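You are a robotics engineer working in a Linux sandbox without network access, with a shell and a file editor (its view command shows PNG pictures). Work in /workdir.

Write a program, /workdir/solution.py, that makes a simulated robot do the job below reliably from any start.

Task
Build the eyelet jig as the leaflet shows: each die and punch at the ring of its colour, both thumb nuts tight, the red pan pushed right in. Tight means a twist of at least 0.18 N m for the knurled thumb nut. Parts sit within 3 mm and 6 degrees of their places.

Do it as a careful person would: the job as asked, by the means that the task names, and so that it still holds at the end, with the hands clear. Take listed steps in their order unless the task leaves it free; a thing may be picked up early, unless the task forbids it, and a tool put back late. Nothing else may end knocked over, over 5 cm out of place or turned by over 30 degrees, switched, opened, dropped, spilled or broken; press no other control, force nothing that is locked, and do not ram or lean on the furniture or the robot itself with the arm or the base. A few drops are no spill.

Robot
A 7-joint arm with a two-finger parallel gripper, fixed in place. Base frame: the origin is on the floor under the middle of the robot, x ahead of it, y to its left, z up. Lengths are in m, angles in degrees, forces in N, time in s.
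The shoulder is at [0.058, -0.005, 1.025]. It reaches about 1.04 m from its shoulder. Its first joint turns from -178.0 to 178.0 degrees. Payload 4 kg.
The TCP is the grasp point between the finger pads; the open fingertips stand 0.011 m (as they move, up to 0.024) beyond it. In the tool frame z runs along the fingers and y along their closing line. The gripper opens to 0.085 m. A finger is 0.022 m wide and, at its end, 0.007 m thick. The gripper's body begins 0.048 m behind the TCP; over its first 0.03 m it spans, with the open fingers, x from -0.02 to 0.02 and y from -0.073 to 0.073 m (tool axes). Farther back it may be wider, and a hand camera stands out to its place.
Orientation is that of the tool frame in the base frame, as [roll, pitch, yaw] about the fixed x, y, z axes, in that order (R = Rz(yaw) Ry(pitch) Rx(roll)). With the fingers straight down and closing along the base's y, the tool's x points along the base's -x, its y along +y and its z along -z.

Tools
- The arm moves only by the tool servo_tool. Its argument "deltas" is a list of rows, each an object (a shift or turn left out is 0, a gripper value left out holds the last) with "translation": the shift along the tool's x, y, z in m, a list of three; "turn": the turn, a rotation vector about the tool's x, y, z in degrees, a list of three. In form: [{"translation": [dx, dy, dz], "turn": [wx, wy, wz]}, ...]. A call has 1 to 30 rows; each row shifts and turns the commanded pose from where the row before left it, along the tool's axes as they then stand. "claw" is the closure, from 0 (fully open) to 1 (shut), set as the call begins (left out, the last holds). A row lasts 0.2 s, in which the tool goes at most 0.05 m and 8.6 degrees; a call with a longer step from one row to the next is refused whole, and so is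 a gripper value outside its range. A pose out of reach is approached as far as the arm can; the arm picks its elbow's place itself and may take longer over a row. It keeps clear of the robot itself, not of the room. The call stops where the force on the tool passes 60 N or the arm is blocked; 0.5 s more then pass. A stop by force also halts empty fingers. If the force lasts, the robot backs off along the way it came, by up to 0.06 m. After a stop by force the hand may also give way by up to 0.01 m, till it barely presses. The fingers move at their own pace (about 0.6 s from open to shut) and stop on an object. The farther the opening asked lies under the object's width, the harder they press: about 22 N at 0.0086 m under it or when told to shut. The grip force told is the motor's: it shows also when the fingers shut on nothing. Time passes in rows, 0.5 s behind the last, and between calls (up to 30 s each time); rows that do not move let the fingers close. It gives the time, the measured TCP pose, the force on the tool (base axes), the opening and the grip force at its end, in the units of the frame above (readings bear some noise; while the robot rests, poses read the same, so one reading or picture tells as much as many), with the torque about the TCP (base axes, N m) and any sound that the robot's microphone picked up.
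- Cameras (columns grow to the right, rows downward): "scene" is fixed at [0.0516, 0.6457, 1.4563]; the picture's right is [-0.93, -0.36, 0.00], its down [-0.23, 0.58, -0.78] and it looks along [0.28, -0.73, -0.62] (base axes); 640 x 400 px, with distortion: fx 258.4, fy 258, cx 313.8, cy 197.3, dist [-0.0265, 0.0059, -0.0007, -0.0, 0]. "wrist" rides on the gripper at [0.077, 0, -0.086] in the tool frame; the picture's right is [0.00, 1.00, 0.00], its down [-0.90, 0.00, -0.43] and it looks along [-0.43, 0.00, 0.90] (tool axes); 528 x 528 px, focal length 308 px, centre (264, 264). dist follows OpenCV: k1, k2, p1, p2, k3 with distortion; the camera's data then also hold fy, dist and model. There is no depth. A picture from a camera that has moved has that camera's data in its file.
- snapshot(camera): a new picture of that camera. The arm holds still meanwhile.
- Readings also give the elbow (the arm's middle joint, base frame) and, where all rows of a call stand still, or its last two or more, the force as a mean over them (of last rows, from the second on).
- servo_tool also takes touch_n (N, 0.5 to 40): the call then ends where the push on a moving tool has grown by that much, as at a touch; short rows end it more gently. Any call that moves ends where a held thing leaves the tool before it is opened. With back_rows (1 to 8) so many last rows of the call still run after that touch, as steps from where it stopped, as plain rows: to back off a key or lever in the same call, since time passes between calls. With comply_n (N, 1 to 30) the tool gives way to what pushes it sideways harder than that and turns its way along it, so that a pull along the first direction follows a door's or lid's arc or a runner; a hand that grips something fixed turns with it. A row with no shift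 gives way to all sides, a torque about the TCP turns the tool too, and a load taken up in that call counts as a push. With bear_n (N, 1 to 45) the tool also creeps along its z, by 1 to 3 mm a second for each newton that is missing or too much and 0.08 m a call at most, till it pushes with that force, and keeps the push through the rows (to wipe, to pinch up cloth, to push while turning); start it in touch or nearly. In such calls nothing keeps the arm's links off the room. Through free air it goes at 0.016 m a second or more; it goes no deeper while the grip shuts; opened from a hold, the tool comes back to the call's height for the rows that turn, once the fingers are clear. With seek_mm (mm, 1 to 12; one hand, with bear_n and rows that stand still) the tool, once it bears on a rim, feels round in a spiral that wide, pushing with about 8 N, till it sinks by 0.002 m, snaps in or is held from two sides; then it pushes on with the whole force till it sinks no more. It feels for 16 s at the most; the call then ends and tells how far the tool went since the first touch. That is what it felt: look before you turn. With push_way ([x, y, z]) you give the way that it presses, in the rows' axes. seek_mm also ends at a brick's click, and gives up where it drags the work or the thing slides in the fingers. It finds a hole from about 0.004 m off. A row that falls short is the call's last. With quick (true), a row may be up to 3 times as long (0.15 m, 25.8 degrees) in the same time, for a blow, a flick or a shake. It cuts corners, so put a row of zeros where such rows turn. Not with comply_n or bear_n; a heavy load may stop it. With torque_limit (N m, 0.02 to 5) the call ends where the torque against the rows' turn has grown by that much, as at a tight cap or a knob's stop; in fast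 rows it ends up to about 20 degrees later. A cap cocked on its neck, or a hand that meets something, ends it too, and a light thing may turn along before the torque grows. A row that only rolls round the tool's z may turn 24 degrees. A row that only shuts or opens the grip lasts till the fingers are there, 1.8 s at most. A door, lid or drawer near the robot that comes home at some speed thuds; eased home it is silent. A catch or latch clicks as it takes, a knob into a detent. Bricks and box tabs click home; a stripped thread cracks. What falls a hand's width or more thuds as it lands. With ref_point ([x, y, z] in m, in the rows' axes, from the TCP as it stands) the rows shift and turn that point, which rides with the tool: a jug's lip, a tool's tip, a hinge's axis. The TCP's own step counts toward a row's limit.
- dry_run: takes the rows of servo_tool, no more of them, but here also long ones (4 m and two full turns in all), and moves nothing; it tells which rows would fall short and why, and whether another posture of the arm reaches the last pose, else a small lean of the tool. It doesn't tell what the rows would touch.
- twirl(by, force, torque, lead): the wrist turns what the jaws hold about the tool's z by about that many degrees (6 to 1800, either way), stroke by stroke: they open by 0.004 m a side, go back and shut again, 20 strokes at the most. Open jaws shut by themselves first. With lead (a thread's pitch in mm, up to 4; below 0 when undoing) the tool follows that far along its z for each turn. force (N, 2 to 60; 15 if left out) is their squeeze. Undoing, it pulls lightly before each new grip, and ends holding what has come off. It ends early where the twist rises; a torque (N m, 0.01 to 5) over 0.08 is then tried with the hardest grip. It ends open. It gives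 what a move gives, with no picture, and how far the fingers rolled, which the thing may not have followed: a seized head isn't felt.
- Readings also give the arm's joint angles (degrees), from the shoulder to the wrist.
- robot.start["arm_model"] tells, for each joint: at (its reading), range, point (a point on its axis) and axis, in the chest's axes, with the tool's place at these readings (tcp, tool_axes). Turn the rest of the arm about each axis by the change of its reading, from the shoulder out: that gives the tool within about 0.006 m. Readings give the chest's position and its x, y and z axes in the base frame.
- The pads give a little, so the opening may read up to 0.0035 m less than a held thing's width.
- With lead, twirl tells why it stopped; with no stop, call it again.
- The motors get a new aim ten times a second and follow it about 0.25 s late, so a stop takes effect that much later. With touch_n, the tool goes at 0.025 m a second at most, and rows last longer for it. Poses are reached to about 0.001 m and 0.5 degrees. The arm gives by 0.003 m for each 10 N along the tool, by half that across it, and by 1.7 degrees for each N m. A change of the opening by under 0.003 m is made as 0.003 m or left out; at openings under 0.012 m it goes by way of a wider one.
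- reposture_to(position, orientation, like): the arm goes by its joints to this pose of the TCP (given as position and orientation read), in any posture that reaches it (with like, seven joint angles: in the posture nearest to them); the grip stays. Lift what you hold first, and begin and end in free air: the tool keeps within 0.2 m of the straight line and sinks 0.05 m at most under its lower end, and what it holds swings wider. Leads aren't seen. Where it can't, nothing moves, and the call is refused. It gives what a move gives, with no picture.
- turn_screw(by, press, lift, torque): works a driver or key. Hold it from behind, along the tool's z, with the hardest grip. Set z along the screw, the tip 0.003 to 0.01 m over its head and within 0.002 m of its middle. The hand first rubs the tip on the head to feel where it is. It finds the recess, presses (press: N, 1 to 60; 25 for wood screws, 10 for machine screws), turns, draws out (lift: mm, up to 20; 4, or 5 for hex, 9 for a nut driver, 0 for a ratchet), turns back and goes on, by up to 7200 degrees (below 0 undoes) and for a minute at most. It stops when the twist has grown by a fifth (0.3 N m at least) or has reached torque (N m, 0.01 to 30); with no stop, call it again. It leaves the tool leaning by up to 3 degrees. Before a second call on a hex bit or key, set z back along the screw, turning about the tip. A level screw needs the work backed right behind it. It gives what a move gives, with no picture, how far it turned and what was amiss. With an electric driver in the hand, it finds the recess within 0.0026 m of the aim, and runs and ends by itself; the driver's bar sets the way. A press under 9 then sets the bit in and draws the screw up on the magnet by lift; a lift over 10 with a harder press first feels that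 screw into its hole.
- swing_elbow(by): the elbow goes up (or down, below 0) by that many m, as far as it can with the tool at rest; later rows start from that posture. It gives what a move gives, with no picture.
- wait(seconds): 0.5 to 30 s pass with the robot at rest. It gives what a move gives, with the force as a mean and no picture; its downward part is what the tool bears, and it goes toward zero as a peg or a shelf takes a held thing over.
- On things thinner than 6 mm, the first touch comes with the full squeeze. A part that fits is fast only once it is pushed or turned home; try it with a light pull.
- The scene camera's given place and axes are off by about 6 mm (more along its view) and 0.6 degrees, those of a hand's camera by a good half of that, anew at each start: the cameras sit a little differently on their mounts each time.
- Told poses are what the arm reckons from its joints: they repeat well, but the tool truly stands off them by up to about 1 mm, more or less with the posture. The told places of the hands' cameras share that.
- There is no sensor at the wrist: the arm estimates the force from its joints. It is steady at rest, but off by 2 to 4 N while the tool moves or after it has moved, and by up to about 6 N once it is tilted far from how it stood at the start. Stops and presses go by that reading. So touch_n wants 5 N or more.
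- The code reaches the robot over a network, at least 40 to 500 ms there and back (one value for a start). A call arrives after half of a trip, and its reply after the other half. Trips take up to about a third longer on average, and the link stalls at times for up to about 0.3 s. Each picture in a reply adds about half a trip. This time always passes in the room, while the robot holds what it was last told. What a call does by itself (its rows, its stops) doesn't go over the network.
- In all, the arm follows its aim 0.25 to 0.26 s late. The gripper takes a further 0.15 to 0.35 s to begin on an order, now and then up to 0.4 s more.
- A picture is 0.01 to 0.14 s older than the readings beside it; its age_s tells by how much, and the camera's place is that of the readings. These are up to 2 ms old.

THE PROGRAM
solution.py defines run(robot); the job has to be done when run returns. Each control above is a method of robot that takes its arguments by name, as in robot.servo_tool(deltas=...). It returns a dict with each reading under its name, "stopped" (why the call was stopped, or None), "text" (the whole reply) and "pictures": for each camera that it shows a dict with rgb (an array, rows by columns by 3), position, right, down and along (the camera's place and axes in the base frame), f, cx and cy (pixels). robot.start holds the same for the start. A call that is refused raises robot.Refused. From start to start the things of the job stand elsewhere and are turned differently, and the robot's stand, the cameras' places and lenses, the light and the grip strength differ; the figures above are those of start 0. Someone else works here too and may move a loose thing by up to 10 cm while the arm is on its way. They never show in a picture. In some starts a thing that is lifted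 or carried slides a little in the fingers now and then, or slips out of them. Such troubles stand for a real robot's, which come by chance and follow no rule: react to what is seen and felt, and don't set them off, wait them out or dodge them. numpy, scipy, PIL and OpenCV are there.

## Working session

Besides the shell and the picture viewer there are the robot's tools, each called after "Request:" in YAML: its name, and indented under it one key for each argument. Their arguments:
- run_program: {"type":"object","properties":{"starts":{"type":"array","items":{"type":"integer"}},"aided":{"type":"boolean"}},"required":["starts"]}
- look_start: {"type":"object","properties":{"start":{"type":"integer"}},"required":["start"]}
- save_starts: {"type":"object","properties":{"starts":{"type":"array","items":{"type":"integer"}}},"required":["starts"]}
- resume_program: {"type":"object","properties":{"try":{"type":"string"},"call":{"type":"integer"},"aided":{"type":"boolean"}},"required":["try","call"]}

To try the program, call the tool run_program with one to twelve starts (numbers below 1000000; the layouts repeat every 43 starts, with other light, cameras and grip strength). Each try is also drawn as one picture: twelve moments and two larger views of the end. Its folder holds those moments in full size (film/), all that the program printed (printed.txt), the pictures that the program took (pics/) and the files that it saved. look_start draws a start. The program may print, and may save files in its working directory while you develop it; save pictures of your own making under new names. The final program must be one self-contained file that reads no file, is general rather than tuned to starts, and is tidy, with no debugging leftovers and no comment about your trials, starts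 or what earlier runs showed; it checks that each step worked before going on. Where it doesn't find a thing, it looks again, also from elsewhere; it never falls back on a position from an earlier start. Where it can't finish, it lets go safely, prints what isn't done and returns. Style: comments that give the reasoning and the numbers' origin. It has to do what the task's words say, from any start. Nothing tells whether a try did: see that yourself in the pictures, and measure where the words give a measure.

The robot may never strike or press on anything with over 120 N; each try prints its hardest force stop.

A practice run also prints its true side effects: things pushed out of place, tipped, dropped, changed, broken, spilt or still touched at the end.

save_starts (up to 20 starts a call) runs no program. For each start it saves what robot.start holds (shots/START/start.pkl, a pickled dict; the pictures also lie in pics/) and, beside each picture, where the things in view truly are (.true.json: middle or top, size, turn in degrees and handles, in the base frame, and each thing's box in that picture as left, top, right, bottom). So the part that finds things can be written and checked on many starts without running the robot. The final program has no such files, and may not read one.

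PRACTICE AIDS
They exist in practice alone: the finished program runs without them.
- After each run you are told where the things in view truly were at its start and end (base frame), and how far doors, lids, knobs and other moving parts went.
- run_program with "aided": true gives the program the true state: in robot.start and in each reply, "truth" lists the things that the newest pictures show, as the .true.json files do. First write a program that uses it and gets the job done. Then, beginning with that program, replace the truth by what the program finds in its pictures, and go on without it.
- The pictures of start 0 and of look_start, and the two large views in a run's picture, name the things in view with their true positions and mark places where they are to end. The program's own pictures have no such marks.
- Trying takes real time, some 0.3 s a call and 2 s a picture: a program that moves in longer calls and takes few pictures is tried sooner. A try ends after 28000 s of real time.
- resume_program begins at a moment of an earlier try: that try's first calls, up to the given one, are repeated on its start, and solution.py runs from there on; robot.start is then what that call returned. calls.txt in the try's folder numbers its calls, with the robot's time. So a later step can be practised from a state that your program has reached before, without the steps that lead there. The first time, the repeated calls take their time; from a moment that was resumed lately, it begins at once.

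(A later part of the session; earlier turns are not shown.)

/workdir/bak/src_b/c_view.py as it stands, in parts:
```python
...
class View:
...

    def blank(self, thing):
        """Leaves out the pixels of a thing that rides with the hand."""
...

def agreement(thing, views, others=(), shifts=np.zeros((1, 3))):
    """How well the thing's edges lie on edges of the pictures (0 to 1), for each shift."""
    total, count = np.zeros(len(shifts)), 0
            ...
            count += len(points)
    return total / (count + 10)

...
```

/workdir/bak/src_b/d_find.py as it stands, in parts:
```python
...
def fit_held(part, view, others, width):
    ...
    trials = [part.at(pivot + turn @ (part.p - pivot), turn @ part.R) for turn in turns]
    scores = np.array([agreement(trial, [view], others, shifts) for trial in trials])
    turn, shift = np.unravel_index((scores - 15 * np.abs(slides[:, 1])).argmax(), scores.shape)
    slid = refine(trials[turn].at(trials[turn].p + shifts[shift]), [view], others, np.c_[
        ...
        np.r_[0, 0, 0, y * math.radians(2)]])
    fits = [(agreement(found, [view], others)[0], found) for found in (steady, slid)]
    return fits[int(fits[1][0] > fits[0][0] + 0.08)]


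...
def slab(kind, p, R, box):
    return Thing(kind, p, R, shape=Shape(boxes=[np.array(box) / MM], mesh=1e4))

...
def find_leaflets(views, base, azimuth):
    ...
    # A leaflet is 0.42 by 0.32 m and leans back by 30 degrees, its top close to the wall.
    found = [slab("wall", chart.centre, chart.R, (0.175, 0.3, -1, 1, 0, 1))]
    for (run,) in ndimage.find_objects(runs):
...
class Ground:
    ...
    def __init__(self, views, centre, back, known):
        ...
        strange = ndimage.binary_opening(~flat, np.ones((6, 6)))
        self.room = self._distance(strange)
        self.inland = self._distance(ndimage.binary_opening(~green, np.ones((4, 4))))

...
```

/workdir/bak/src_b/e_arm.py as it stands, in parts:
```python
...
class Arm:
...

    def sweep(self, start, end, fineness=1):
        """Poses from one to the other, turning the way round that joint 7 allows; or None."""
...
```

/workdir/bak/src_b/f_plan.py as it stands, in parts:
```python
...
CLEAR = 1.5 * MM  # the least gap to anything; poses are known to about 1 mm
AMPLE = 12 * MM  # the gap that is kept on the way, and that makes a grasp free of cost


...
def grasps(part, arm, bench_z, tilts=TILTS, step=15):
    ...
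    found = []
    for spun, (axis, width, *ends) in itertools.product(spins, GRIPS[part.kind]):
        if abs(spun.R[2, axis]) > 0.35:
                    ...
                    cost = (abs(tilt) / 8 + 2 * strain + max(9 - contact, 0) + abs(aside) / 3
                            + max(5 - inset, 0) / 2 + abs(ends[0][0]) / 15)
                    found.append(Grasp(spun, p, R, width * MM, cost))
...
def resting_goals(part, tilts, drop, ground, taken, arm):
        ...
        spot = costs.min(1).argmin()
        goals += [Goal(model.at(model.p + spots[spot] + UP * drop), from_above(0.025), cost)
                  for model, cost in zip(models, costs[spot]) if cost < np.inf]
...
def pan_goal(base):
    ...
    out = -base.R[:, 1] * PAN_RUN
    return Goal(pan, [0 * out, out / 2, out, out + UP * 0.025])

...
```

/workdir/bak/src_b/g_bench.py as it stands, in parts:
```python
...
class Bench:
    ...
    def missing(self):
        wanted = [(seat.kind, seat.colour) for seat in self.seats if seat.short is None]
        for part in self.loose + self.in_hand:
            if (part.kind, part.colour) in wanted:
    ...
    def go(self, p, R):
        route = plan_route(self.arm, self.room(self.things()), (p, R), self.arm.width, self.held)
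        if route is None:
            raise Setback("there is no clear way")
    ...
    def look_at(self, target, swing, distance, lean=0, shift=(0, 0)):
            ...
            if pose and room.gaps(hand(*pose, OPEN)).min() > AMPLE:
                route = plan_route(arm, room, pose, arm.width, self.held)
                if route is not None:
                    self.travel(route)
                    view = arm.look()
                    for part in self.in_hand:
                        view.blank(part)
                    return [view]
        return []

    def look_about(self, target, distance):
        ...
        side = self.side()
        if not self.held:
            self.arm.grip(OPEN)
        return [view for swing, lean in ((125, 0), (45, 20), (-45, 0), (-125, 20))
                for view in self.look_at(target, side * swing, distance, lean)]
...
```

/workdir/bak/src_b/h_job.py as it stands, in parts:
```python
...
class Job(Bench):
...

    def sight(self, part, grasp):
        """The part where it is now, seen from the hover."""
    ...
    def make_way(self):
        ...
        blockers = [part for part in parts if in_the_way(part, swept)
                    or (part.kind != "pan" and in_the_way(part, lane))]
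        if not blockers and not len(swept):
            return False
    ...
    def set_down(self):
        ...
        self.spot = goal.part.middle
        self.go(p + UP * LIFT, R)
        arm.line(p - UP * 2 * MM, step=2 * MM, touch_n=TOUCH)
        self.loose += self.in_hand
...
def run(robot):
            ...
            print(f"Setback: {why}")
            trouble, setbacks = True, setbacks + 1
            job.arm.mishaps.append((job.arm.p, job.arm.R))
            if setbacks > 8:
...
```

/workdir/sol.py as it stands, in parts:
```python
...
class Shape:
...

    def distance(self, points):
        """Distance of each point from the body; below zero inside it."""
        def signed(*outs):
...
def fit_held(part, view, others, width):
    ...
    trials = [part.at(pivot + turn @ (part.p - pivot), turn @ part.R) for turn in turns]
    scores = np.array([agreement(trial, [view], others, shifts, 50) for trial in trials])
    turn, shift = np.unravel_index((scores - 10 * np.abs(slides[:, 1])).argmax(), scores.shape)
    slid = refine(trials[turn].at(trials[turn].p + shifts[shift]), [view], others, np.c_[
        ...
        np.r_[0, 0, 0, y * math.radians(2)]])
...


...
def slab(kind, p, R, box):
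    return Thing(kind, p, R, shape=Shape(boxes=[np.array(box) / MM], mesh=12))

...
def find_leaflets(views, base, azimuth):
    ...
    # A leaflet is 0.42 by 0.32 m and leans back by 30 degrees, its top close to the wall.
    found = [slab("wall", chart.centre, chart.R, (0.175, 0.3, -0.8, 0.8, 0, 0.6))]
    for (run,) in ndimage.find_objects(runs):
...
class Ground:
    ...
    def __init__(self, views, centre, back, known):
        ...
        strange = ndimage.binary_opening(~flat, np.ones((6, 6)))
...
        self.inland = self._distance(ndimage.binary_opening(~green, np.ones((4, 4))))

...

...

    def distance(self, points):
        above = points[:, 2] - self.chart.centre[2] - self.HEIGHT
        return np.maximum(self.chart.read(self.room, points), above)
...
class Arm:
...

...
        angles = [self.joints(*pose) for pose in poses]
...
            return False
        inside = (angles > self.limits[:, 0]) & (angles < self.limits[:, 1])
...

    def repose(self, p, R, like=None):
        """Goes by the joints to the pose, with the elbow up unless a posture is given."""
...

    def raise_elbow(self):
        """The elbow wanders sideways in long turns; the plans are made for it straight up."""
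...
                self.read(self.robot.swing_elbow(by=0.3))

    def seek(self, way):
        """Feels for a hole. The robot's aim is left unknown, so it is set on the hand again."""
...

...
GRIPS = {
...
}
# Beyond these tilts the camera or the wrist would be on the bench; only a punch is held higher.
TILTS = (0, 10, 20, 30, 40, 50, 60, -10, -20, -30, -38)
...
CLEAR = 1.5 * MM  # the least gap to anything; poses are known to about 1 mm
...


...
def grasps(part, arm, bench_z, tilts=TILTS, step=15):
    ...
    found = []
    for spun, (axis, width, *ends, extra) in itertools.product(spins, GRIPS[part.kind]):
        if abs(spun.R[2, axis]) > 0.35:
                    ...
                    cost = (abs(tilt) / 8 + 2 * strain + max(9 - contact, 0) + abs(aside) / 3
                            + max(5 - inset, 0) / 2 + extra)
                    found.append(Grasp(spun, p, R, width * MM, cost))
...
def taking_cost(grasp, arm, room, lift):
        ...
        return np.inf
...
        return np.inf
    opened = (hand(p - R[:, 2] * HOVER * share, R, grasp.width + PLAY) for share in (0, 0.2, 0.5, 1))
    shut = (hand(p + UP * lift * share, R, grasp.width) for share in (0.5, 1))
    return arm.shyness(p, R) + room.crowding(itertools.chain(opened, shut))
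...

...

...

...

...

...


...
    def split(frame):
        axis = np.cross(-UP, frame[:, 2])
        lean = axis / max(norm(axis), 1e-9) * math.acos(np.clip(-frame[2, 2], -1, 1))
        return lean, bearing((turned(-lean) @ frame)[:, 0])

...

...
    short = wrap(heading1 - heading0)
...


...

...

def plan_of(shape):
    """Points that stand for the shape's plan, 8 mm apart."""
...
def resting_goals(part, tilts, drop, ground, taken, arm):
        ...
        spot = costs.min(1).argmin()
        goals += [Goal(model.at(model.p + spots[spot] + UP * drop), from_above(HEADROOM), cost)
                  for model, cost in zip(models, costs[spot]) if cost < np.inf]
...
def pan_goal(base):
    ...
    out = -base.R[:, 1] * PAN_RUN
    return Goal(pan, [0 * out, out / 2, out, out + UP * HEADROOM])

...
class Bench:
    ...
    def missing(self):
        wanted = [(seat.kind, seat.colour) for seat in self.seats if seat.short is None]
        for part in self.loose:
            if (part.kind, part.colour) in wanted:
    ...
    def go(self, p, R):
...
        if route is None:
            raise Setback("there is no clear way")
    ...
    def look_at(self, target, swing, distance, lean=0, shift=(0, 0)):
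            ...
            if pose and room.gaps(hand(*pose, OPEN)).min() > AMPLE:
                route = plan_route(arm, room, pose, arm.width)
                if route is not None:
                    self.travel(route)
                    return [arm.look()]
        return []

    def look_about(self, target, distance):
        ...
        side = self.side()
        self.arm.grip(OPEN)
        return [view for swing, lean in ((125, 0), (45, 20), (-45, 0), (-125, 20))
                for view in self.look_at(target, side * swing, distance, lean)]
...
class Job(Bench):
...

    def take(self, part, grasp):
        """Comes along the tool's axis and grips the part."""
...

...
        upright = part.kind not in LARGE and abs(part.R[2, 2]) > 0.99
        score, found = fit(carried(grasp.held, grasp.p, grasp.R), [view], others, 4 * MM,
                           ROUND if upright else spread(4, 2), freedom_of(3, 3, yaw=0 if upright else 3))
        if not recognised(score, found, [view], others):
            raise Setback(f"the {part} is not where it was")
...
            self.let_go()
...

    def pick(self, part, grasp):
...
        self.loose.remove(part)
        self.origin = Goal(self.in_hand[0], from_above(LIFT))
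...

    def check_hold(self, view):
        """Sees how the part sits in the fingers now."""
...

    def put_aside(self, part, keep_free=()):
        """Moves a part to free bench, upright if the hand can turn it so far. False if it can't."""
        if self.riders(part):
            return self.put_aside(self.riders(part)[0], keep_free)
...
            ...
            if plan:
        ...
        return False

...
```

View /workdir/pics/m.png

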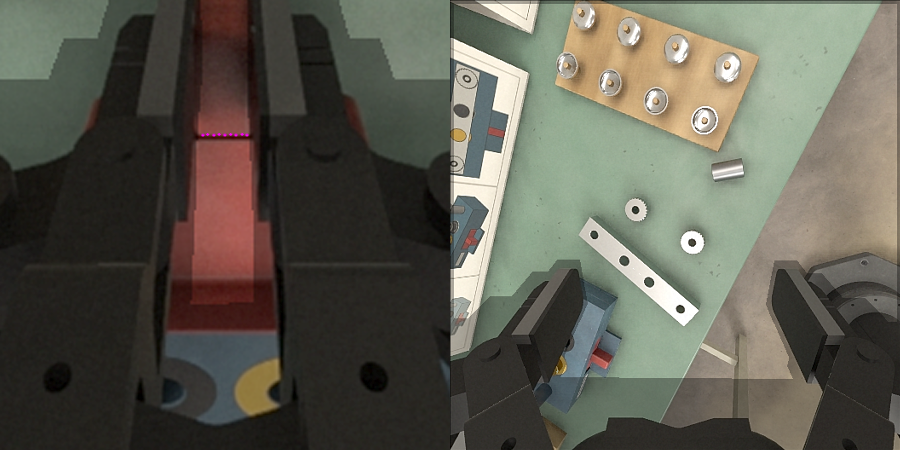

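```bash
cd /workdir && cp -r src bak/src_b
python3 - <<'EOF'
from ed import *
# --- arm
between('e_arm.py', "    def sweep(self", "    def repose(self", '''    def can_follow(self, poses):
        """Whether the joints stay in their ranges and make no jump from one pose to the next."""
        angles = [self.joints(*pose) for pose in poses]
        if any(q is None for q in angles):
            return False
        inside = (angles > self.limits[:, 0]) & (angles < self.limits[:, 1])
        return inside.all() and np.abs(np.diff(angles, axis=0)).max() < 40

''')
between('e_arm.py', "    def raise_elbow(self):", "    def seek(self", '''    def raise_elbow(self):
        """The elbow wanders sideways in long turns; the plans are made for it straight up."""
        for _ in range(2):
            sideways = level(self.azimuth(self.p - self.R[:, 2] * self.hand) + 90)
            if abs((self.reply["elbow"] - self.shoulder) @ sideways) > 0.07:
                self.read(self.robot.swing_elbow(by=0.3))

''')
# --- fixtures get dense skins
sub('d_find.py', "mesh=1e4))", "mesh=12))")
sub('d_find.py', "(0.175, 0.3, -1, 1, 0, 1))]", "(0.175, 0.3, -0.8, 0.8, 0, 0.6))]")
sub('d_find.py', '''        self.room = self._distance(strange)
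''', '''        self.room, self.skin = self._distance(strange), chart.cells[strange] + UP * self.HEIGHT
''')
between('c_view.py', "    def blank(self", "    def unhidden(self", "")
sub('c_view.py', '''def agreement(thing, views, others=(), shifts=np.zeros((1, 3))):
    """How well the thing's edges lie on edges of the pictures (0 to 1), for each shift."""''', '''def agreement(thing, views, others=(), shifts=np.zeros((1, 3)), doubt=10):
    """How well the thing's edges lie on edges of the pictures (0 to 1), for each shift.
    So many points as `doubt` count as misses, so that a scrap of edge proves little."""''')
sub('c_view.py', "(count + 10)", "(count + doubt)")
sub('d_find.py', "agreement(trial, [view], others, shifts) for trial in trials])\n    turn, shift = np.unravel_index((scores - 15", "agreement(trial, [view], others, shifts, 50) for trial in trials])\n    turn, shift = np.unravel_index((scores - 10")
sub('d_find.py', '''    fits = [(agreement(found, [view], others)[0], found) for found in (steady, slid)]
    return fits[int(fits[1][0] > fits[0][0] + 0.08)]
''', '''    before, after = (agreement(found, [view], others, doubt=50)[0] for found in (steady, slid))
    found = slid if after > before + 0.06 else steady
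    return agreement(found, [view], others)[0], found
''')
# --- grips
between('f_plan.py', "# Where a part is held", "# Beyond these tilts", '''# Where a part is held: the axis along which the fingers close, the width there, the ends of the
# line on which the pads may bear (mm), and a cost for all but the best place.
GRIPS = {
    "die": [(0, 21.6, (0, 0, 11), (0, 0, 20.7), 0)],
    "punch": [(0, 19.6, (0, 0, 52.5), (0, 0, 62.5), 0)],
    "spacer": [(0, 18.4, (0, 0, 8), (0, 0, 29.8), 0)],
    "nut": [(0, 25.4, (0, 0, 5), (0, 0, 14), 0)],
    "bridge": [(1, 28, (0, 0, 0), (0, 0, 16), 0), (2, 16, (0, -14, 8), (0, 14, 8), 0)],
    "pan": [(0, 11.4, (0, -49, 0), (0, -49, 14), 0), (0, 58, (0, 0, 0), (0, 0, 14.5), 3)],
    "base": [(1, 75, (x, 0, 22), (x, 0, BASE_TOP), abs(x) / 15) for x in (0, -30, 30)],
}
''')
sub('f_plan.py', "for spun, (axis, width, *ends) in", "for spun, (axis, width, *ends, extra) in")
sub('f_plan.py', "+ abs(ends[0][0]) / 15)", "+ extra)")
sub('f_plan.py', '''    opened = (hand(p - R[:, 2] * HOVER * share, R, grasp.width + PLAY) for share in (0, 0.2, 0.5, 1))
''', '''    if hand(p, R, grasp.width + PLAY).shape.distance(grasp.held.skin).min() < CLEAR:
        return np.inf
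    opened = (hand(p - R[:, 2] * HOVER * share, R, grasp.width + PLAY) for share in (0, 0.2, 0.5, 1))
''')
between('f_plan.py', "def plan_route(", "def plan_of(", '''class Relief:
    """The heights of all that stands in a room, each thing widened by the gap kept on the way."""

    CELL, SIZE = 4 * MM, 350

    def __init__(self, room, centre):
        self.corner = centre[:2] - self.CELL * self.SIZE / 2
        points = np.vstack(room.skins + [fixture.skin for fixture in room.fixtures])
        heights = np.full((self.SIZE, self.SIZE), room.bench_z, np.float32)
        np.maximum.at(heights, self.cells(points), points[:, 2])
        across = 2 * round(AMPLE / self.CELL) + 1
        self.heights = cv2.dilate(heights, cv2.getStructuringElement(cv2.MORPH_ELLIPSE, (across,) * 2))

    def cells(self, points):
        index = ((points[..., :2] - self.corner) / self.CELL).astype(int).clip(0, self.SIZE - 1)
        return index[..., 0], index[..., 1]

    def lowest(self, track, bodies):
        """For each point of a track, the tool's least height with its body's points there."""
        return (self.heights[self.cells(track[:, None] + bodies)] - bodies[..., 2]).max(1)


def turnings(R0, R1):
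    """Both ways round from one tool frame to another: the degrees, and the frame at a share."""
    def split(frame):
        axis = np.cross(-UP, frame[:, 2])
        lean = axis / max(norm(axis), 1e-9) * math.acos(np.clip(-frame[2, 2], -1, 1))
        return lean, bearing((turned(-lean) @ frame)[:, 0])

    def frame(swing, share):
        return turned(lean0 + (lean1 - lean0) * share) @ tool_frame(heading0 + swing * share)

    (lean0, heading0), (lean1, heading1) = split(R0), split(R1)
    short = wrap(heading1 - heading0)
    return [(abs(swing) + math.degrees(norm(lean1 - lean0)), functools.partial(frame, swing))
            for swing in (short, short - math.copysign(360, short))]


def pace(points, turn, step):
    """How many rows it takes to each of the points, at `step` and 7 degrees a row at most."""
    rows = np.maximum(np.linalg.norm(np.diff(points, axis=0), axis=1) / step,
                      turn / 7 / (len(points) - 1))
    return np.r_[0, np.cumsum(rows)]


def paced(points, turn, frame, step):
    """A pose for each row along the points, with two slower rows at each end."""
    rows = pace(points, turn, step)
    if rows[-1] < 0.01:
        return []
    count = math.ceil(rows[-1]) + 2
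    speeds = np.minimum(np.minimum(np.arange(count) + 1, count - np.arange(count)), 3)
    at = np.interp(np.cumsum(speeds) / speeds.sum() * rows[-1], rows, np.linspace(0, 1, len(rows)))
    shares = np.linspace(0, 1, len(points))
    return [(np.array([np.interp(share, shares, axis) for axis in points.T]), frame(share))
            for share in at]


def plan_route(arm, room, end, width, held=None, inland=None):
    """Poses from the arm's aim to the end pose: up, across and down; or None.

    The empty hand keeps above the punches' height if it can reach so, in case one was moved.
    A part is carried slowly, low and round things rather than over them, so that it stays on
    the bench should it slip out. `inland` tells how far points are from the bench's edges.
    """
    (p0, R0), (p1, R1) = (arm.aim_p, arm.aim_R), end
    relief = Relief(room, (p0 + p1) / 2)
    body = np.vstack([hand(*end, width).shape.skin] + ([held.skin] if held else []))
    step, floors = (0.018, [0]) if held else (0.035, [0.085, 0.04, 0])
    bends = lattice(*[spread(0.24, 0.08 if held else 0.24)] * 2, [0])
    for turn, frame in turnings(R0, R1):
        shares = np.linspace(0, 1, max(round(norm(p1 - p0) / 0.01) + 20, round(turn / 4)))
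        bodies = body @ np.array([frame(share).T for share in shares])
        under = bodies[..., 2].min(1)
        # The path rises by 20 mm from one point to the next at most, and a point early.
        ramp = 0.02 * (np.abs(np.subtract.outer(*[np.arange(len(shares))] * 2)) - 1).clip(0)
        options = []
        for bend in bends:
            track = p0 + np.outer(shares, p1 - p0) + np.outer(2 * shares * (1 - shares), bend)
            lowest = relief.lowest(track, bodies) + HEADROOM
            for floor in floors:
                z = np.maximum(lowest + floor / 4, room.bench_z + HEADROOM + floor - under)
                z = (z - ramp).max(1)
                path = np.c_[track[:, :2], z if held else np.maximum(z, track[:, 2])]
                whole = np.vstack([p0, path, p1])
                risk = 1 - 5 * floor
                if held:
                    fall = (whole[:, 2] + np.r_[under[0], under, under[-1]] - room.bench_z) / 0.02
                    risk = 1 + fall[1:] * (1 + (0.1 - inland(whole[1:])).clip(0) / 0.04)
                options.append((np.sum(risk * np.diff(pace(whole, turn, step))), path))
        for _, path in sorted(options, key=lambda option: option[0]):
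            poses = (paced(np.array([p0, path[0]]), 0, lambda _: R0, step)
                     + paced(path, turn, frame, step)
                     + paced(np.array([path[-1], p1]), 0, lambda _: R1, step))
            if not poses or arm.can_follow(poses):
                return poses
    return None


''')
sub('f_plan.py', '''AMPLE = 12 * MM  # the gap that is kept on the way, and that makes a grasp free of cost
''', '''AMPLE = 12 * MM  # the gap that is kept to the sides on the way, and that makes a grasp free of cost
HEADROOM = 15 * MM  # the gap that is kept below; the arm cuts corners by up to half of it
''')
sub('f_plan.py', "from_above(0.025), cost)", "from_above(HEADROOM), cost)")
sub('f_plan.py', "out + UP * 0.025])", "out + UP * HEADROOM])")
sub('d_find.py', '''    def distance(self, points):
        above''', '''    def from_edges(self, points):
        return self.chart.read(self.inland, points)

    def distance(self, points):
        above''')
sub('g_bench.py', "        route = plan_route(self.arm, self.room(self.things()), (p, R), self.arm.width, self.held)\n",
 "        route = plan_route(self.arm, self.room(self.things()), (p, R), self.arm.width, self.held,\n                           self.ground and self.ground.from_edges)\n")
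sub('g_bench.py', '''                route = plan_route(arm, room, pose, arm.width, self.held)
                if route is not None:
                    self.travel(route)
                    view = arm.look()
                    for part in self.in_hand:
                        view.blank(part)
                    return [view]
''', '''                route = plan_route(arm, room, pose, arm.width)
                if route is not None:
                    self.travel(route)
                    return [arm.look()]
''')
sub('g_bench.py', '''        if not self.held:
            self.arm.grip(OPEN)
        return [view''', '''        self.arm.grip(OPEN)
        return [view''')
sub('g_bench.py', "for part in self.loose + self.in_hand:", "for part in self.loose:")
# --- job
between('h_job.py', "    def sight(self", "    def take(self", '')
between('h_job.py', "    def pick(self", "    def check_hold", '''    def seize(self, part, grasp):
        """Grips a loose part. It is looked at before and after, as it may be moved at any time."""
        arm, view, others = self.arm, self.hover(grasp), self.things(part)
        upright = part.kind not in LARGE and abs(part.R[2, 2]) > 0.99
        score, found = fit(carried(grasp.held, grasp.p, grasp.R), [view], others, 4 * MM,
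                           ROUND if upright else spread(4, 2), freedom_of(3, 3, yaw=0 if upright else 3))
        if not recognised(score, found, [view], others):
            raise Setback(f"the {part} is not where it was")
        self.take(found, grasp)
        score, found = fit(self.in_hand[0], [arm.look()], others, 2 * MM, ROUND,
                           freedom_of(0.7, 0.7, yaw=0))
        if score < 0.3:
            self.let_go()
            raise Setback(f"the {part} has moved")
        self.held = found.at((found.p - arm.p) @ arm.R, self.held.R)

    def pick(self, part, grasp):
        self.seize(part, grasp)
        self.loose.remove(part)
        self.origin = Goal(self.in_hand[0], from_above(LIFT))
        rims = [stand.skin[:, 2].max() for stand in self.loose if stands_on(part, stand)]
        sunk = max(rims, default=0) - part.skin[:, 2].min()
        self.move(self.arm.aim_p + UP * max(sunk + 6 * MM, HEADROOM), step=6 * MM)

''')
between('h_job.py', "    def put_aside(self", "    def clear_round", '''    def put_aside(self, part, keep_free=()):
        """Moves a part to free bench, upright if the hand can turn it so far. False if it can't."""
        if self.riders(part):
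            return self.put_aside(self.riders(part)[0], keep_free)
        # A part on its head takes two turns; a die falls on to its side from 125 degrees and less.
        ways = [(105, 1.5), (105, 4)] if part.tilt > 135 else [(0, 0)]
        ways += [(min((tilt for tilt, _ in RESTS[part.kind]), key=lambda tilt: abs(tilt - part.tilt)), 0)]
        for tilt, drop in dict.fromkeys(ways):
            # A part that stays the same way up has to go somewhere else.
            there = [part.skin] * (abs(tilt - part.tilt) < 20)
            goals = self.spots_for(part, [tilt], [*keep_free, *there], drop * MM)
            plan = plan_transfer(part, goals, self.arm, self.room(self.things(part)), LIFT)
            if plan:
                self.pick(part, plan[0])
                self.put_down(plan[1])
                return True
        return False

''')
between('h_job.py', "    def slide(self", "    def make_way", '''    def slide(self, site, grasp):
        """The base is too heavy to lift at arm's length; it is eased by 2 mm and slid."""
        arm = self.arm
        self.seize(self.base, grasp)
        poses = [pose_for(self.held, stop) for stop in sliding(self.in_hand[0], site)]
        # Friction keeps the arm about 5 mm behind its aim, so it goes on by as much and comes back.
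        stop = (arm.follow([(p + UP * 2 * MM, R) for p, R in poses])
                or arm.line(2 * arm.aim_p - np.r_[arm.p[:2], arm.aim_p[2]]) or arm.line(poses[-1][0]))
        now = self.in_hand[0]
        self.base = now.at(np.r_[now.p[:2], self.base.p[2]], rot(2, now.yaw))
        self.spot = self.base.p
        self.let_go()
        if stop:
            raise Setback(stop)
        self.look_round(self.base.p)

    def hemmed_in(self, part, site):
        """Whether the base at this site would leave the upright hand no way to a long part."""
        room = self.room([site])
        return part.kind in LARGE and all(
            room.crowding([hand(grasp.p, grasp.R, grasp.width + PLAY)]) == np.inf
            for grasp in grasps(part, self.arm, self.base.p[2], [0])[:4])

''')
sub('h_job.py', '''                    or (part.kind != "pan" and in_the_way(part, lane))]
''', '''                    or (part.kind != "pan" and in_the_way(part, lane))
                    or (len(swept) and self.hemmed_in(part, site))]
''')
between('h_job.py', "    def recover(self", "def run(", '''    def recover(self):
        self.back_off()
        spots = [self.spot]
        if self.held:
            self.set_down()
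            spots += [self.spot] * int(norm((self.spot - spots[0])[:2]) > 0.06)
        for spot in reversed(spots):
            self.look_round(spot)


''')
sub('h_job.py', "        self.go(p + UP * LIFT, R)\n", "        self.go(p + UP * 0.02, R)\n")
sub('h_job.py', "trouble, setbacks = True, setbacks + 1\n", "trouble, setbacks = True, setbacks + (3 if job.ground and job.missing() else 1)\n")
sub('x_debug.py', "('sight', 'check_base'", "('seize', 'check_base'")
sub('x_debug.py', "    if _J and (extra or o['stopped'])", "    if _J and (extra or o['stopped']) and sys._getframe(1).f_code.co_name != 'raise_elbow'")
sub('x_debug.py', "j.ground.__dict__.update(g, chart=c)\n", "j.ground.__dict__.update(g, chart=c); j.ground.skin = c.cells[j.ground.room < 0] + UP * 0.03\n")
EOF
./build.sh x_debug.py; cat > t14.py <<'EOF'
# t14.py run state : offline dry run from a logged state; prints plans and route statistics
from t12 import *
def restore(D,n):
    d=pickle.load(open(f'{D}/state{n}.pk','rb')); a=Arm.__new__(Arm); a.__dict__.update(d['arm']); a.mishaps=[]; j=Job(a)
    j.base=Thing(*d['base']); j.loose=[Thing(*t) for t in d['loose']]; j.back=d['back']; j.walls=[slab(*w) for w in d['walls']]
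    for s,x in zip(j.seats,d['seats']): s.__dict__.update(x)
    g=pickle.load(open(f'{D}/ground.pk','rb')); j.ground=Ground.__new__(Ground); c=Chart.__new__(Chart); c.__dict__.update(g['chart']); j.ground.__dict__.update(g,chart=c); j.ground.skin=c.cells[j.ground.room<0]+UP*.03
    return j
def states(D): return sorted(int(f.split('state')[1][:-3]) for f in glob.glob(D+'/state*.pk'))
def dry(j):
    log=[]; patch(j,log); a=j.arm; tr=j.travel; R=[]
    def travel(route):
        if route:
            room=j.room(j.things()); b=lambda P:[hand(*P,a.width)]+([carried(j.held,*P)] if j.held else [])
            g=[min(room.gaps(x).min() for x in b(P)) for P in route]; P=[(a.aim_p,a.aim_R)]+route
            st=max(norm(x[0]-y[0]) for x,y in zip(P,P[1:])); tn=max(np.degrees(norm(turn_of(x[1].T@y[1]))) for x,y in zip(P,P[1:]))
            assert st<.05 and tn<8.6,(st,tn)
            s=f"n{len(route)} g{min(g)*1000:.0f}"
            if j.held: h=np.array([carried(j.held,*P).skin[:,2].min()-j.base.p[2] for P in route])*1000; s+=f" hi{(h>40).sum()} max{h.max():.0f}"
            R.append(s)
        tr(route)
    j.travel=travel
    try:
        for k in range(25):
            if not j.stage(): break
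            t=time.time(); R.clear(); j.step(); log[-1]+=f" {R} {time.time()-t:.0f}s".replace("'",'')
    except Setback as e: log.append(f'  SETBACK {e}')
    return log
if __name__=='__main__':
    D=rundir(sys.argv[1]); j=restore(D,states(D)[int(sys.argv[2])]); print('\n'.join(dry(j)))
EOF
export OMP_NUM_THREADS=1; python3 -c "
from sol import *; print(len(hand_shape(0.03).skin))"; (python3 t14.py 43 0 > /tmp/a.txt 2>&1 &) ; python3 t14.py 69 -1; sleep 15; cat /tmp/a.txt
```

```text
1896
  SETBACK the spacer can't be gripped
```

```bash
cd /workdir; cat /tmp/a.txt | tail -30; ps aux | grep python | head; wc -l src/*.py
```

```text
  bridge         0 h134 t0 r0.52 s0.0 c0.0 gap104 -> h94 t0 r0.47 s0.0 gap52 ASIDE tilt0 c3.9 [n16 g61, n14 g15 hi0 max26] 2s
  pan            0 h-109 t0 r0.61 s0.0 c0.0 gap26 -> h-122 t0 r0.50 s0.0 gap148 ASIDE tilt0 c3.3 [n35 g44, n14 g15 hi0 max26] 3s
  spacer         0 h-110 t0 r0.61 s0.0 c0.0 gap14 -> h-105 t0 r0.57 s0.0 gap186 ASIDE tilt0 c0.7 [n6 g41, n13 g15 hi0 max26] 2s
  SLIDE [-89.99 -20.03] -10 c0.0 [n35 g25] 1s
  pan            0 h-122 t0 r0.50 s0.0 c0.0 gap14 -> h-19 t0 r0.65 s0.0 gap2 [n38 g32, n29 g5 hi15 max65] 0s
  brass die      0 h-117 t0 r0.70 s0.0 c3.5 gap10 -> h-124 t0 r0.60 s0.0 gap3 [n22 g23, n23 g7 hi10 max51] 2s
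  black die      0 h-125 t0 r0.66 s0.0 c3.5 gap113 -> h-127 t0 r0.61 s0.0 gap3 [n16 g30, n22 g7 hi12 max54] 2s
  spacer         0 h-95 t0 r0.63 s0.0 c0.0 gap9 -> h-89 t0 r0.58 s0.0 gap9 [n14 g26, n15 g7 hi12 max109] 1s
  spacer         0 h-120 t0 r0.57 s0.0 c0.0 gap20 -> h-131 t0 r0.63 s0.0 gap5 [n16 g19, n20 g7 hi11 max109] 0s
  bridge         0 h94 t0 r0.47 s0.0 c0.0 gap52 -> h69 t0 r0.60 s0.0 gap34 [n38 g15, n28 g7 hi12 max109] 0s
  nut            0 h-90 t0 r0.68 s0.0 c0.0 gap27 -> h-89 t0 r0.58 s0.0 gap3 [n32 g36, n21 g7 hi11 max109] 0s
  nut            0 h-83 t0 r0.56 s0.0 c0.0 gap26 -> h-86 t0 r0.63 s0.0 gap3 [n12 g34, n34 g7 hi12 max109] 0s
  brass punch    0 h-1 t20 r0.82 s0.4 c3.1 gap28 -> h-19 t20 r0.59 s0.0 gap11 [n19 g40, n34 g7 hi11 max97] 1s
  black punch    0 h3 t10 r0.77 s0.3 c1.9 gap22 -> h38 t10 r0.61 s0.0 gap10 [n9 g43, n24 g7 hi12 max97] 0s
agent     4768  0.0  0.0   4320  2600 ?        S    17:17   0:00 grep python
   208 src/a_base.py
    76 src/b_kit.py
   214 src/c_view.py
   318 src/d_find.py
   157 src/e_arm.py
   408 src/f_plan.py
   273 src/g_bench.py
   425 src/h_job.py
  2079 total
```

```bash
cd /workdir; cat src/a_base.py src/b_kit.py
```

```text
import functools
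import itertools
import math

import cv2
import numpy as np
from scipy import ndimage
from scipy.spatial import KDTree
from scipy.spatial.transform import Rotation

MM = 0.001
UP = np.array([0.0, 0.0, 1.0])


# ---------------------------------------------------------------------------
# Geometry
# ---------------------------------------------------------------------------

def rot(axis, degrees):
    """Rotation matrix about axis 0, 1 or 2."""
    c, s = math.cos(math.radians(degrees)), math.sin(math.radians(degrees))
    i, j = (axis + 1) % 3, (axis + 2) % 3
    m = np.eye(3)
    m[i, i], m[i, j], m[j, i], m[j, j] = c, -s, s, c
    return m


def turned(vector):
    """Rotation matrix of a rotation vector in radians."""
    return cv2.Rodrigues(np.array(vector, float))[0]


def turn_of(matrix):
    return Rotation.from_matrix(matrix).as_rotvec()


def wrap(degrees):
    return (degrees + 180.0) % 360.0 - 180.0


def bearing(vector):
    return math.degrees(math.atan2(vector[1], vector[0]))


def level(degrees):
    """The level unit vector of a bearing."""
    return rot(2, degrees)[:, 0]


def norm(vector):
    return float(np.linalg.norm(vector))


def tool_frame(heading, tilt=0.0):
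    """Fingers down with the camera toward `heading`; a positive tilt raises the camera."""
    return rot(2, heading) @ rot(1, -tilt) @ np.diag([1.0, -1.0, -1.0])


def lattice(*axes):
    """All combinations of the values given for each axis, one to a row."""
    return np.stack(np.meshgrid(*axes, indexing="ij"), -1).reshape(-1, len(axes)).astype(float)


def spread(reach, step):
    count = int(round(reach / step))
    return np.arange(-count, count + 1) * step


class Shape:
    """A rigid body made of upright cylinders and boxes, with the edges that a camera sees.

    Sizes are given in mm. A cylinder is (x, y, radius, z0, z1), a box (x0, x1, y0, y1, z0, z1),
    a ring (x, y, radius, z) and a line its two ends. Points are set along the edges every `step`
    and over the boxes' faces every `mesh`.
    """

    def __init__(self, cylinders=(), boxes=(), rings=(), lines=(), step=2.0, mesh=9.0):
        self.cylinders = np.array(cylinders, float).reshape(-1, 5) * MM
        self.boxes = np.array(boxes, float).reshape(-1, 3, 2) * MM
        self.step = step * MM
        points, tangents = [np.zeros((0, 3))], [np.zeros((0, 3))]
        for x, y, radius, z in rings:
            a = np.linspace(0, 2 * np.pi, max(16, int(2 * np.pi * radius / step)), endpoint=False)
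            points.append(np.c_[x + radius * np.cos(a), y + radius * np.sin(a), 0 * a + z] * MM)
            tangents.append(np.c_[-np.sin(a), np.cos(a), 0 * a])
        for ends in lines:
            a, b = np.array(ends, float) * MM
            count = max(2, int(norm(b - a) / self.step))
            points.append(a + np.outer((np.arange(count) + 0.5) / count, b - a))
            tangents.append(np.tile((b - a) / norm(b - a), (count, 1)))
        self.points, self.tangents = np.vstack(points), np.vstack(tangents)
        self.pieces = self._pieces(mesh * MM)
        self.skin = np.vstack(self.pieces)
        low, high = self.skin.min(0), self.skin.max(0)
        self.middle, self.radius = (low + high) / 2, norm(high - low) / 2

    def _pieces(self, mesh):
        """Points on each cylinder and box, close enough together to stand for it in a clash."""
        pieces = []
        for x, y, radius, z0, z1 in self.cylinders:
            a, z = lattice(np.arange(12) * np.pi / 6,
                           np.linspace(z0, z1, 2 + int((z1 - z0) / max(radius, 8 * MM)))).T
            pieces.append(np.c_[x + radius * np.cos(a), y + radius * np.sin(a), z])
        for box in self.boxes:
            grid = lattice(*[np.linspace(lo, hi, 2 + int((hi - lo) / mesh)) for lo, hi in box])
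            pieces.append(grid[(np.isclose(grid, box[:, 0]) | np.isclose(grid, box[:, 1])).any(1)])
        return pieces

    def edges(self, eye):
        """Edge points and their directions, with the cylinders' outlines as seen from `eye`."""
        points, tangents = [self.points], [self.tangents]
        for x, y, radius, z0, z1 in self.cylinders:
            away = math.hypot(eye[0] - x, eye[1] - y)
            if away > 3 * radius:
                count = max(2, int((z1 - z0) / self.step))
                z = z0 + (z1 - z0) * (np.arange(count) + 0.5) / count
                for side in (-1, 1):
                    a = math.atan2(eye[1] - y, eye[0] - x) + side * math.acos(radius / away)
                    points.append(np.c_[0 * z + x + radius * math.cos(a),
                                        0 * z + y + radius * math.sin(a), z])
                    tangents.append(np.tile(UP, (count, 1)))
        return np.vstack(points), np.vstack(tangents)

    def hides(self, points, eye, grow):
        """Which sight lines from the points to the eye pass through the body, grown by `grow`."""
        ray = eye - points
        ray[np.abs(ray) < 1e-9] = 1e-9
        hidden = np.zeros(len(points), bool)
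        for box in self.boxes:
            a, b = (box[:, 0] - grow - points) / ray, (box[:, 1] + grow - points) / ray
            hidden |= np.maximum(np.minimum(a, b).max(1), 0) < np.maximum(a, b).min(1)
        square = (ray[:, :2] ** 2).sum(1)
        for x, y, radius, z0, z1 in self.cylinders:
            off = points[:, :2] - (x, y)
            nearest = -(off * ray[:, :2]).sum(1) / square
            half = nearest ** 2 - ((off ** 2).sum(1) - (radius + grow) ** 2) / square
            half = np.sqrt(np.maximum(half, 0))
            a, b = (z0 - grow - points[:, 2]) / ray[:, 2], (z1 + grow - points[:, 2]) / ray[:, 2]
            enter = np.maximum(np.maximum(np.minimum(a, b), nearest - half), 0)
            hidden |= enter < np.minimum(np.maximum(a, b), nearest + half)
        return hidden

    def distance(self, points):
        """Distance of each point from the body; below zero inside it."""
        def signed(*outs):
            outside = np.sqrt(sum(np.maximum(out, 0) ** 2 for out in outs))
            return (outside + np.minimum(functools.reduce(np.maximum, outs), 0)).min(0, initial=9)

        px, py, pz = points = np.ascontiguousarray(points.T)
        x, y, radius, z0, z1 = self.cylinders.T[..., None]
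        low, high = self.boxes.T[..., None]
        return np.minimum(signed(np.hypot(px - x, py - y) - radius, np.maximum(z0 - pz, pz - z1)),
                          signed(*np.maximum(low - points[:, None], points[:, None] - high)))


def box_lines(x0, x1, y0, y1, z0, z1, trim=1.5):
    """The twelve edges of a box, short of its corners by `trim`."""
    lines = [((x0 + trim, y, z), (x1 - trim, y, z)) for y in (y0, y1) for z in (z0, z1)]
    lines += [((x, y0 + trim, z), (x, y1 - trim, z)) for x in (x0, x1) for z in (z0, z1)]
    if z1 - z0 > 4 * trim:
        lines += [((x, y, z0 + trim), (x, y, z1 - trim)) for x in (x0, x1) for y in (y0, y1)]
    return lines


def lathed(sections, rings=()):
    """A round part from its (radius, z0, z1) sections and further (radius, z) rings."""
    rims = [(radius, z) for radius, z0, z1 in sections for z in (z0, z1)]
    return Shape(cylinders=[(0, 0, *section) for section in sections],
                 rings=[(0, 0, *ring) for ring in rims + list(rings)], step=1.5)


class Thing:
    """A shape at a pose. Its origin is the middle of its foot when it stands upright."""

    def __init__(self, kind, p, R=None, colour=None, shape=None):
        self.kind, self.colour, self.shape = kind, colour, shape or SHAPES[kind]
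        self.p, self.R = np.array(p, float), np.eye(3) if R is None else R

    def __str__(self):
        return f"{self.colour} {self.kind}" if self.kind in ("die", "punch") else self.kind

    def at(self, p, R=None):
        return Thing(self.kind, p, self.R if R is None else R, self.colour, self.shape)

    def world(self, points):
        return np.asarray(points) @ self.R.T + self.p

    def local(self, points):
        return (np.asarray(points) - self.p) @ self.R

    def distance(self, points):
        return self.shape.distance(self.local(points))

    @property
    def middle(self):
        return self.world(self.shape.middle)

    @property
    def skin(self):
        return self.world(self.shape.skin)

    @property
    def yaw(self):
        return bearing(self.R[:, 0])

    @property
    def tilt(self):
        return math.degrees(math.acos(np.clip(self.R[2, 2], -1, 1)))


# ---------------------------------------------------------------------------
# The kit. All sizes (mm) are measured on the parts.
# ---------------------------------------------------------------------------

# The base's x runs along its studs, from the brass ring to the black one; the pan's slot opens
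# toward -y, behind an apron that is level with the slot's floor.
BASE_TOP, STUD_TOP, STUD_X, RING_X, SLOT_FACE, APRON_TOP = 36, 94, 66, 19, -37.5, 5
BASE_BODY = (-85, 85, -37.5, 37.5, 0, BASE_TOP)
APRON = (-34, 34, -62, -37.5, 0, APRON_TOP)
# The pan's origin is under the middle of its tray, its handle points toward -y.
TRAY = (-29, 29, -31, 31, 0, 14.5)
HANDLE = (-5.7, 5.7, -55.7, -31, 0, 14)
BRIDGE = (-82, 82, -14, 14, 0, 16)
BLOCK = (-45, 45, -45, 45, 0, 24)

PAN_HOME = (0, -5.2, APRON_TOP)  # against the back of its slot

SHAPES = {
    "base": Shape(
        cylinders=[(x, 0, *section) for x in (-STUD_X, STUD_X)
                   for section in ((4.7, BASE_TOP, 82), (3.1, 82, STUD_TOP))],
        boxes=[BASE_BODY, APRON],
        rings=[(x, 0, radius, BASE_TOP) for x in (-RING_X, RING_X) for radius in (16.6, 7.0)],
        lines=box_lines(*BASE_BODY) + box_lines(*APRON), step=3.0),
    "pan": Shape(
        boxes=[(-29, 29, -31, 31, 0, 2), (-29, -27, -31, 31, 0, 14.5), (27, 29, -31, 31, 0, 14.5),
               (-29, 29, -31, -29, 0, 14.5), (-29, 29, 29, 31, 0, 14.5), HANDLE],
        lines=box_lines(*TRAY, trim=4) + box_lines(*HANDLE)),
    "bridge": Shape(
        boxes=[BRIDGE], lines=box_lines(*BRIDGE), step=3.0,
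        rings=[(side * x, 0, radius, z) for side in (-1, 1) for z in (0, 16)
               for x, radius in ((STUD_X, 5.15), (RING_X, 6.0))]),
    "block": Shape(boxes=[BLOCK], lines=box_lines(*BLOCK), step=3.0),
    "die": lathed([(6.4, 0, 11), (10.8, 11, 20.7)], rings=[(2.6, 20.7)]),
    "punch": lathed([(5.4, 0, 52.5), (9.8, 52.5, 63.5)]),
    "spacer": lathed([(9.2, 0, 29.8)], rings=[(5.35, 0), (5.35, 29.8)]),
    "nut": lathed([(8, 0, 5), (12.7, 5, 14)], rings=[(4.3, 0), (4.3, 14)]),
}
LARGE = ("base", "block", "pan", "bridge")  # all other kinds are round

# The hand, in the tool frame. The pads end 24 mm beyond the TCP when shut and swing back on
# 57 mm links to 11 mm when open (the robot's data); the rest is measured from the side.
PAD_HALF = 11 * MM
OPEN = 0.085
CAMERA = np.array([0.077, 0.0, -0.086])


def fingertip(width):
    swing = max(width / 2 - 0.0063, 0.0)
    return 0.024 - 0.057 + math.sqrt(0.057 ** 2 - swing ** 2)


def finger_boxes(width):
    """Boxes (mm) round the fingers and their links at an opening."""
    inner, tip = width / 2 / MM, fingertip(width) / MM
    steps = [(11, 7.5, tip - 9, tip), (11, 13.5, tip - 28, tip - 9), (15, 17, tip - 42, tip - 28),
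             (19, 31, tip - 56, tip - 42)]
    boxes = [(-x, x, *sorted((side * inner, side * (inner + thick))), z0, z1)
             for x, thick, z0, z1 in steps for side in (-1, 1)]
    span = min(75, inner + 48)
    boxes += [(-19, 19, *sorted((side * inner, side * span)), -48, tip - 56) for side in (-1, 1)]
    return boxes + [(-20, 20, -75, 75, -95, -48)]


@functools.cache
def hand_shape(width):
    """The whole hand up to the wrist joint, with 6 mm to spare round the camera and fittings."""
    fittings = [(59, 106, -23, 23, -131, -74), (35, 91, -51, 51, -181, -129),
                (-61, -35, -24, 24, -141, -79)]
    return Shape(boxes=finger_boxes(width) + fittings, cylinders=[(0, 0, 48, -340, -89)])


def hand(p, R, width):
    return Thing("hand", p, R, shape=hand_shape(round(width, 3)))
```

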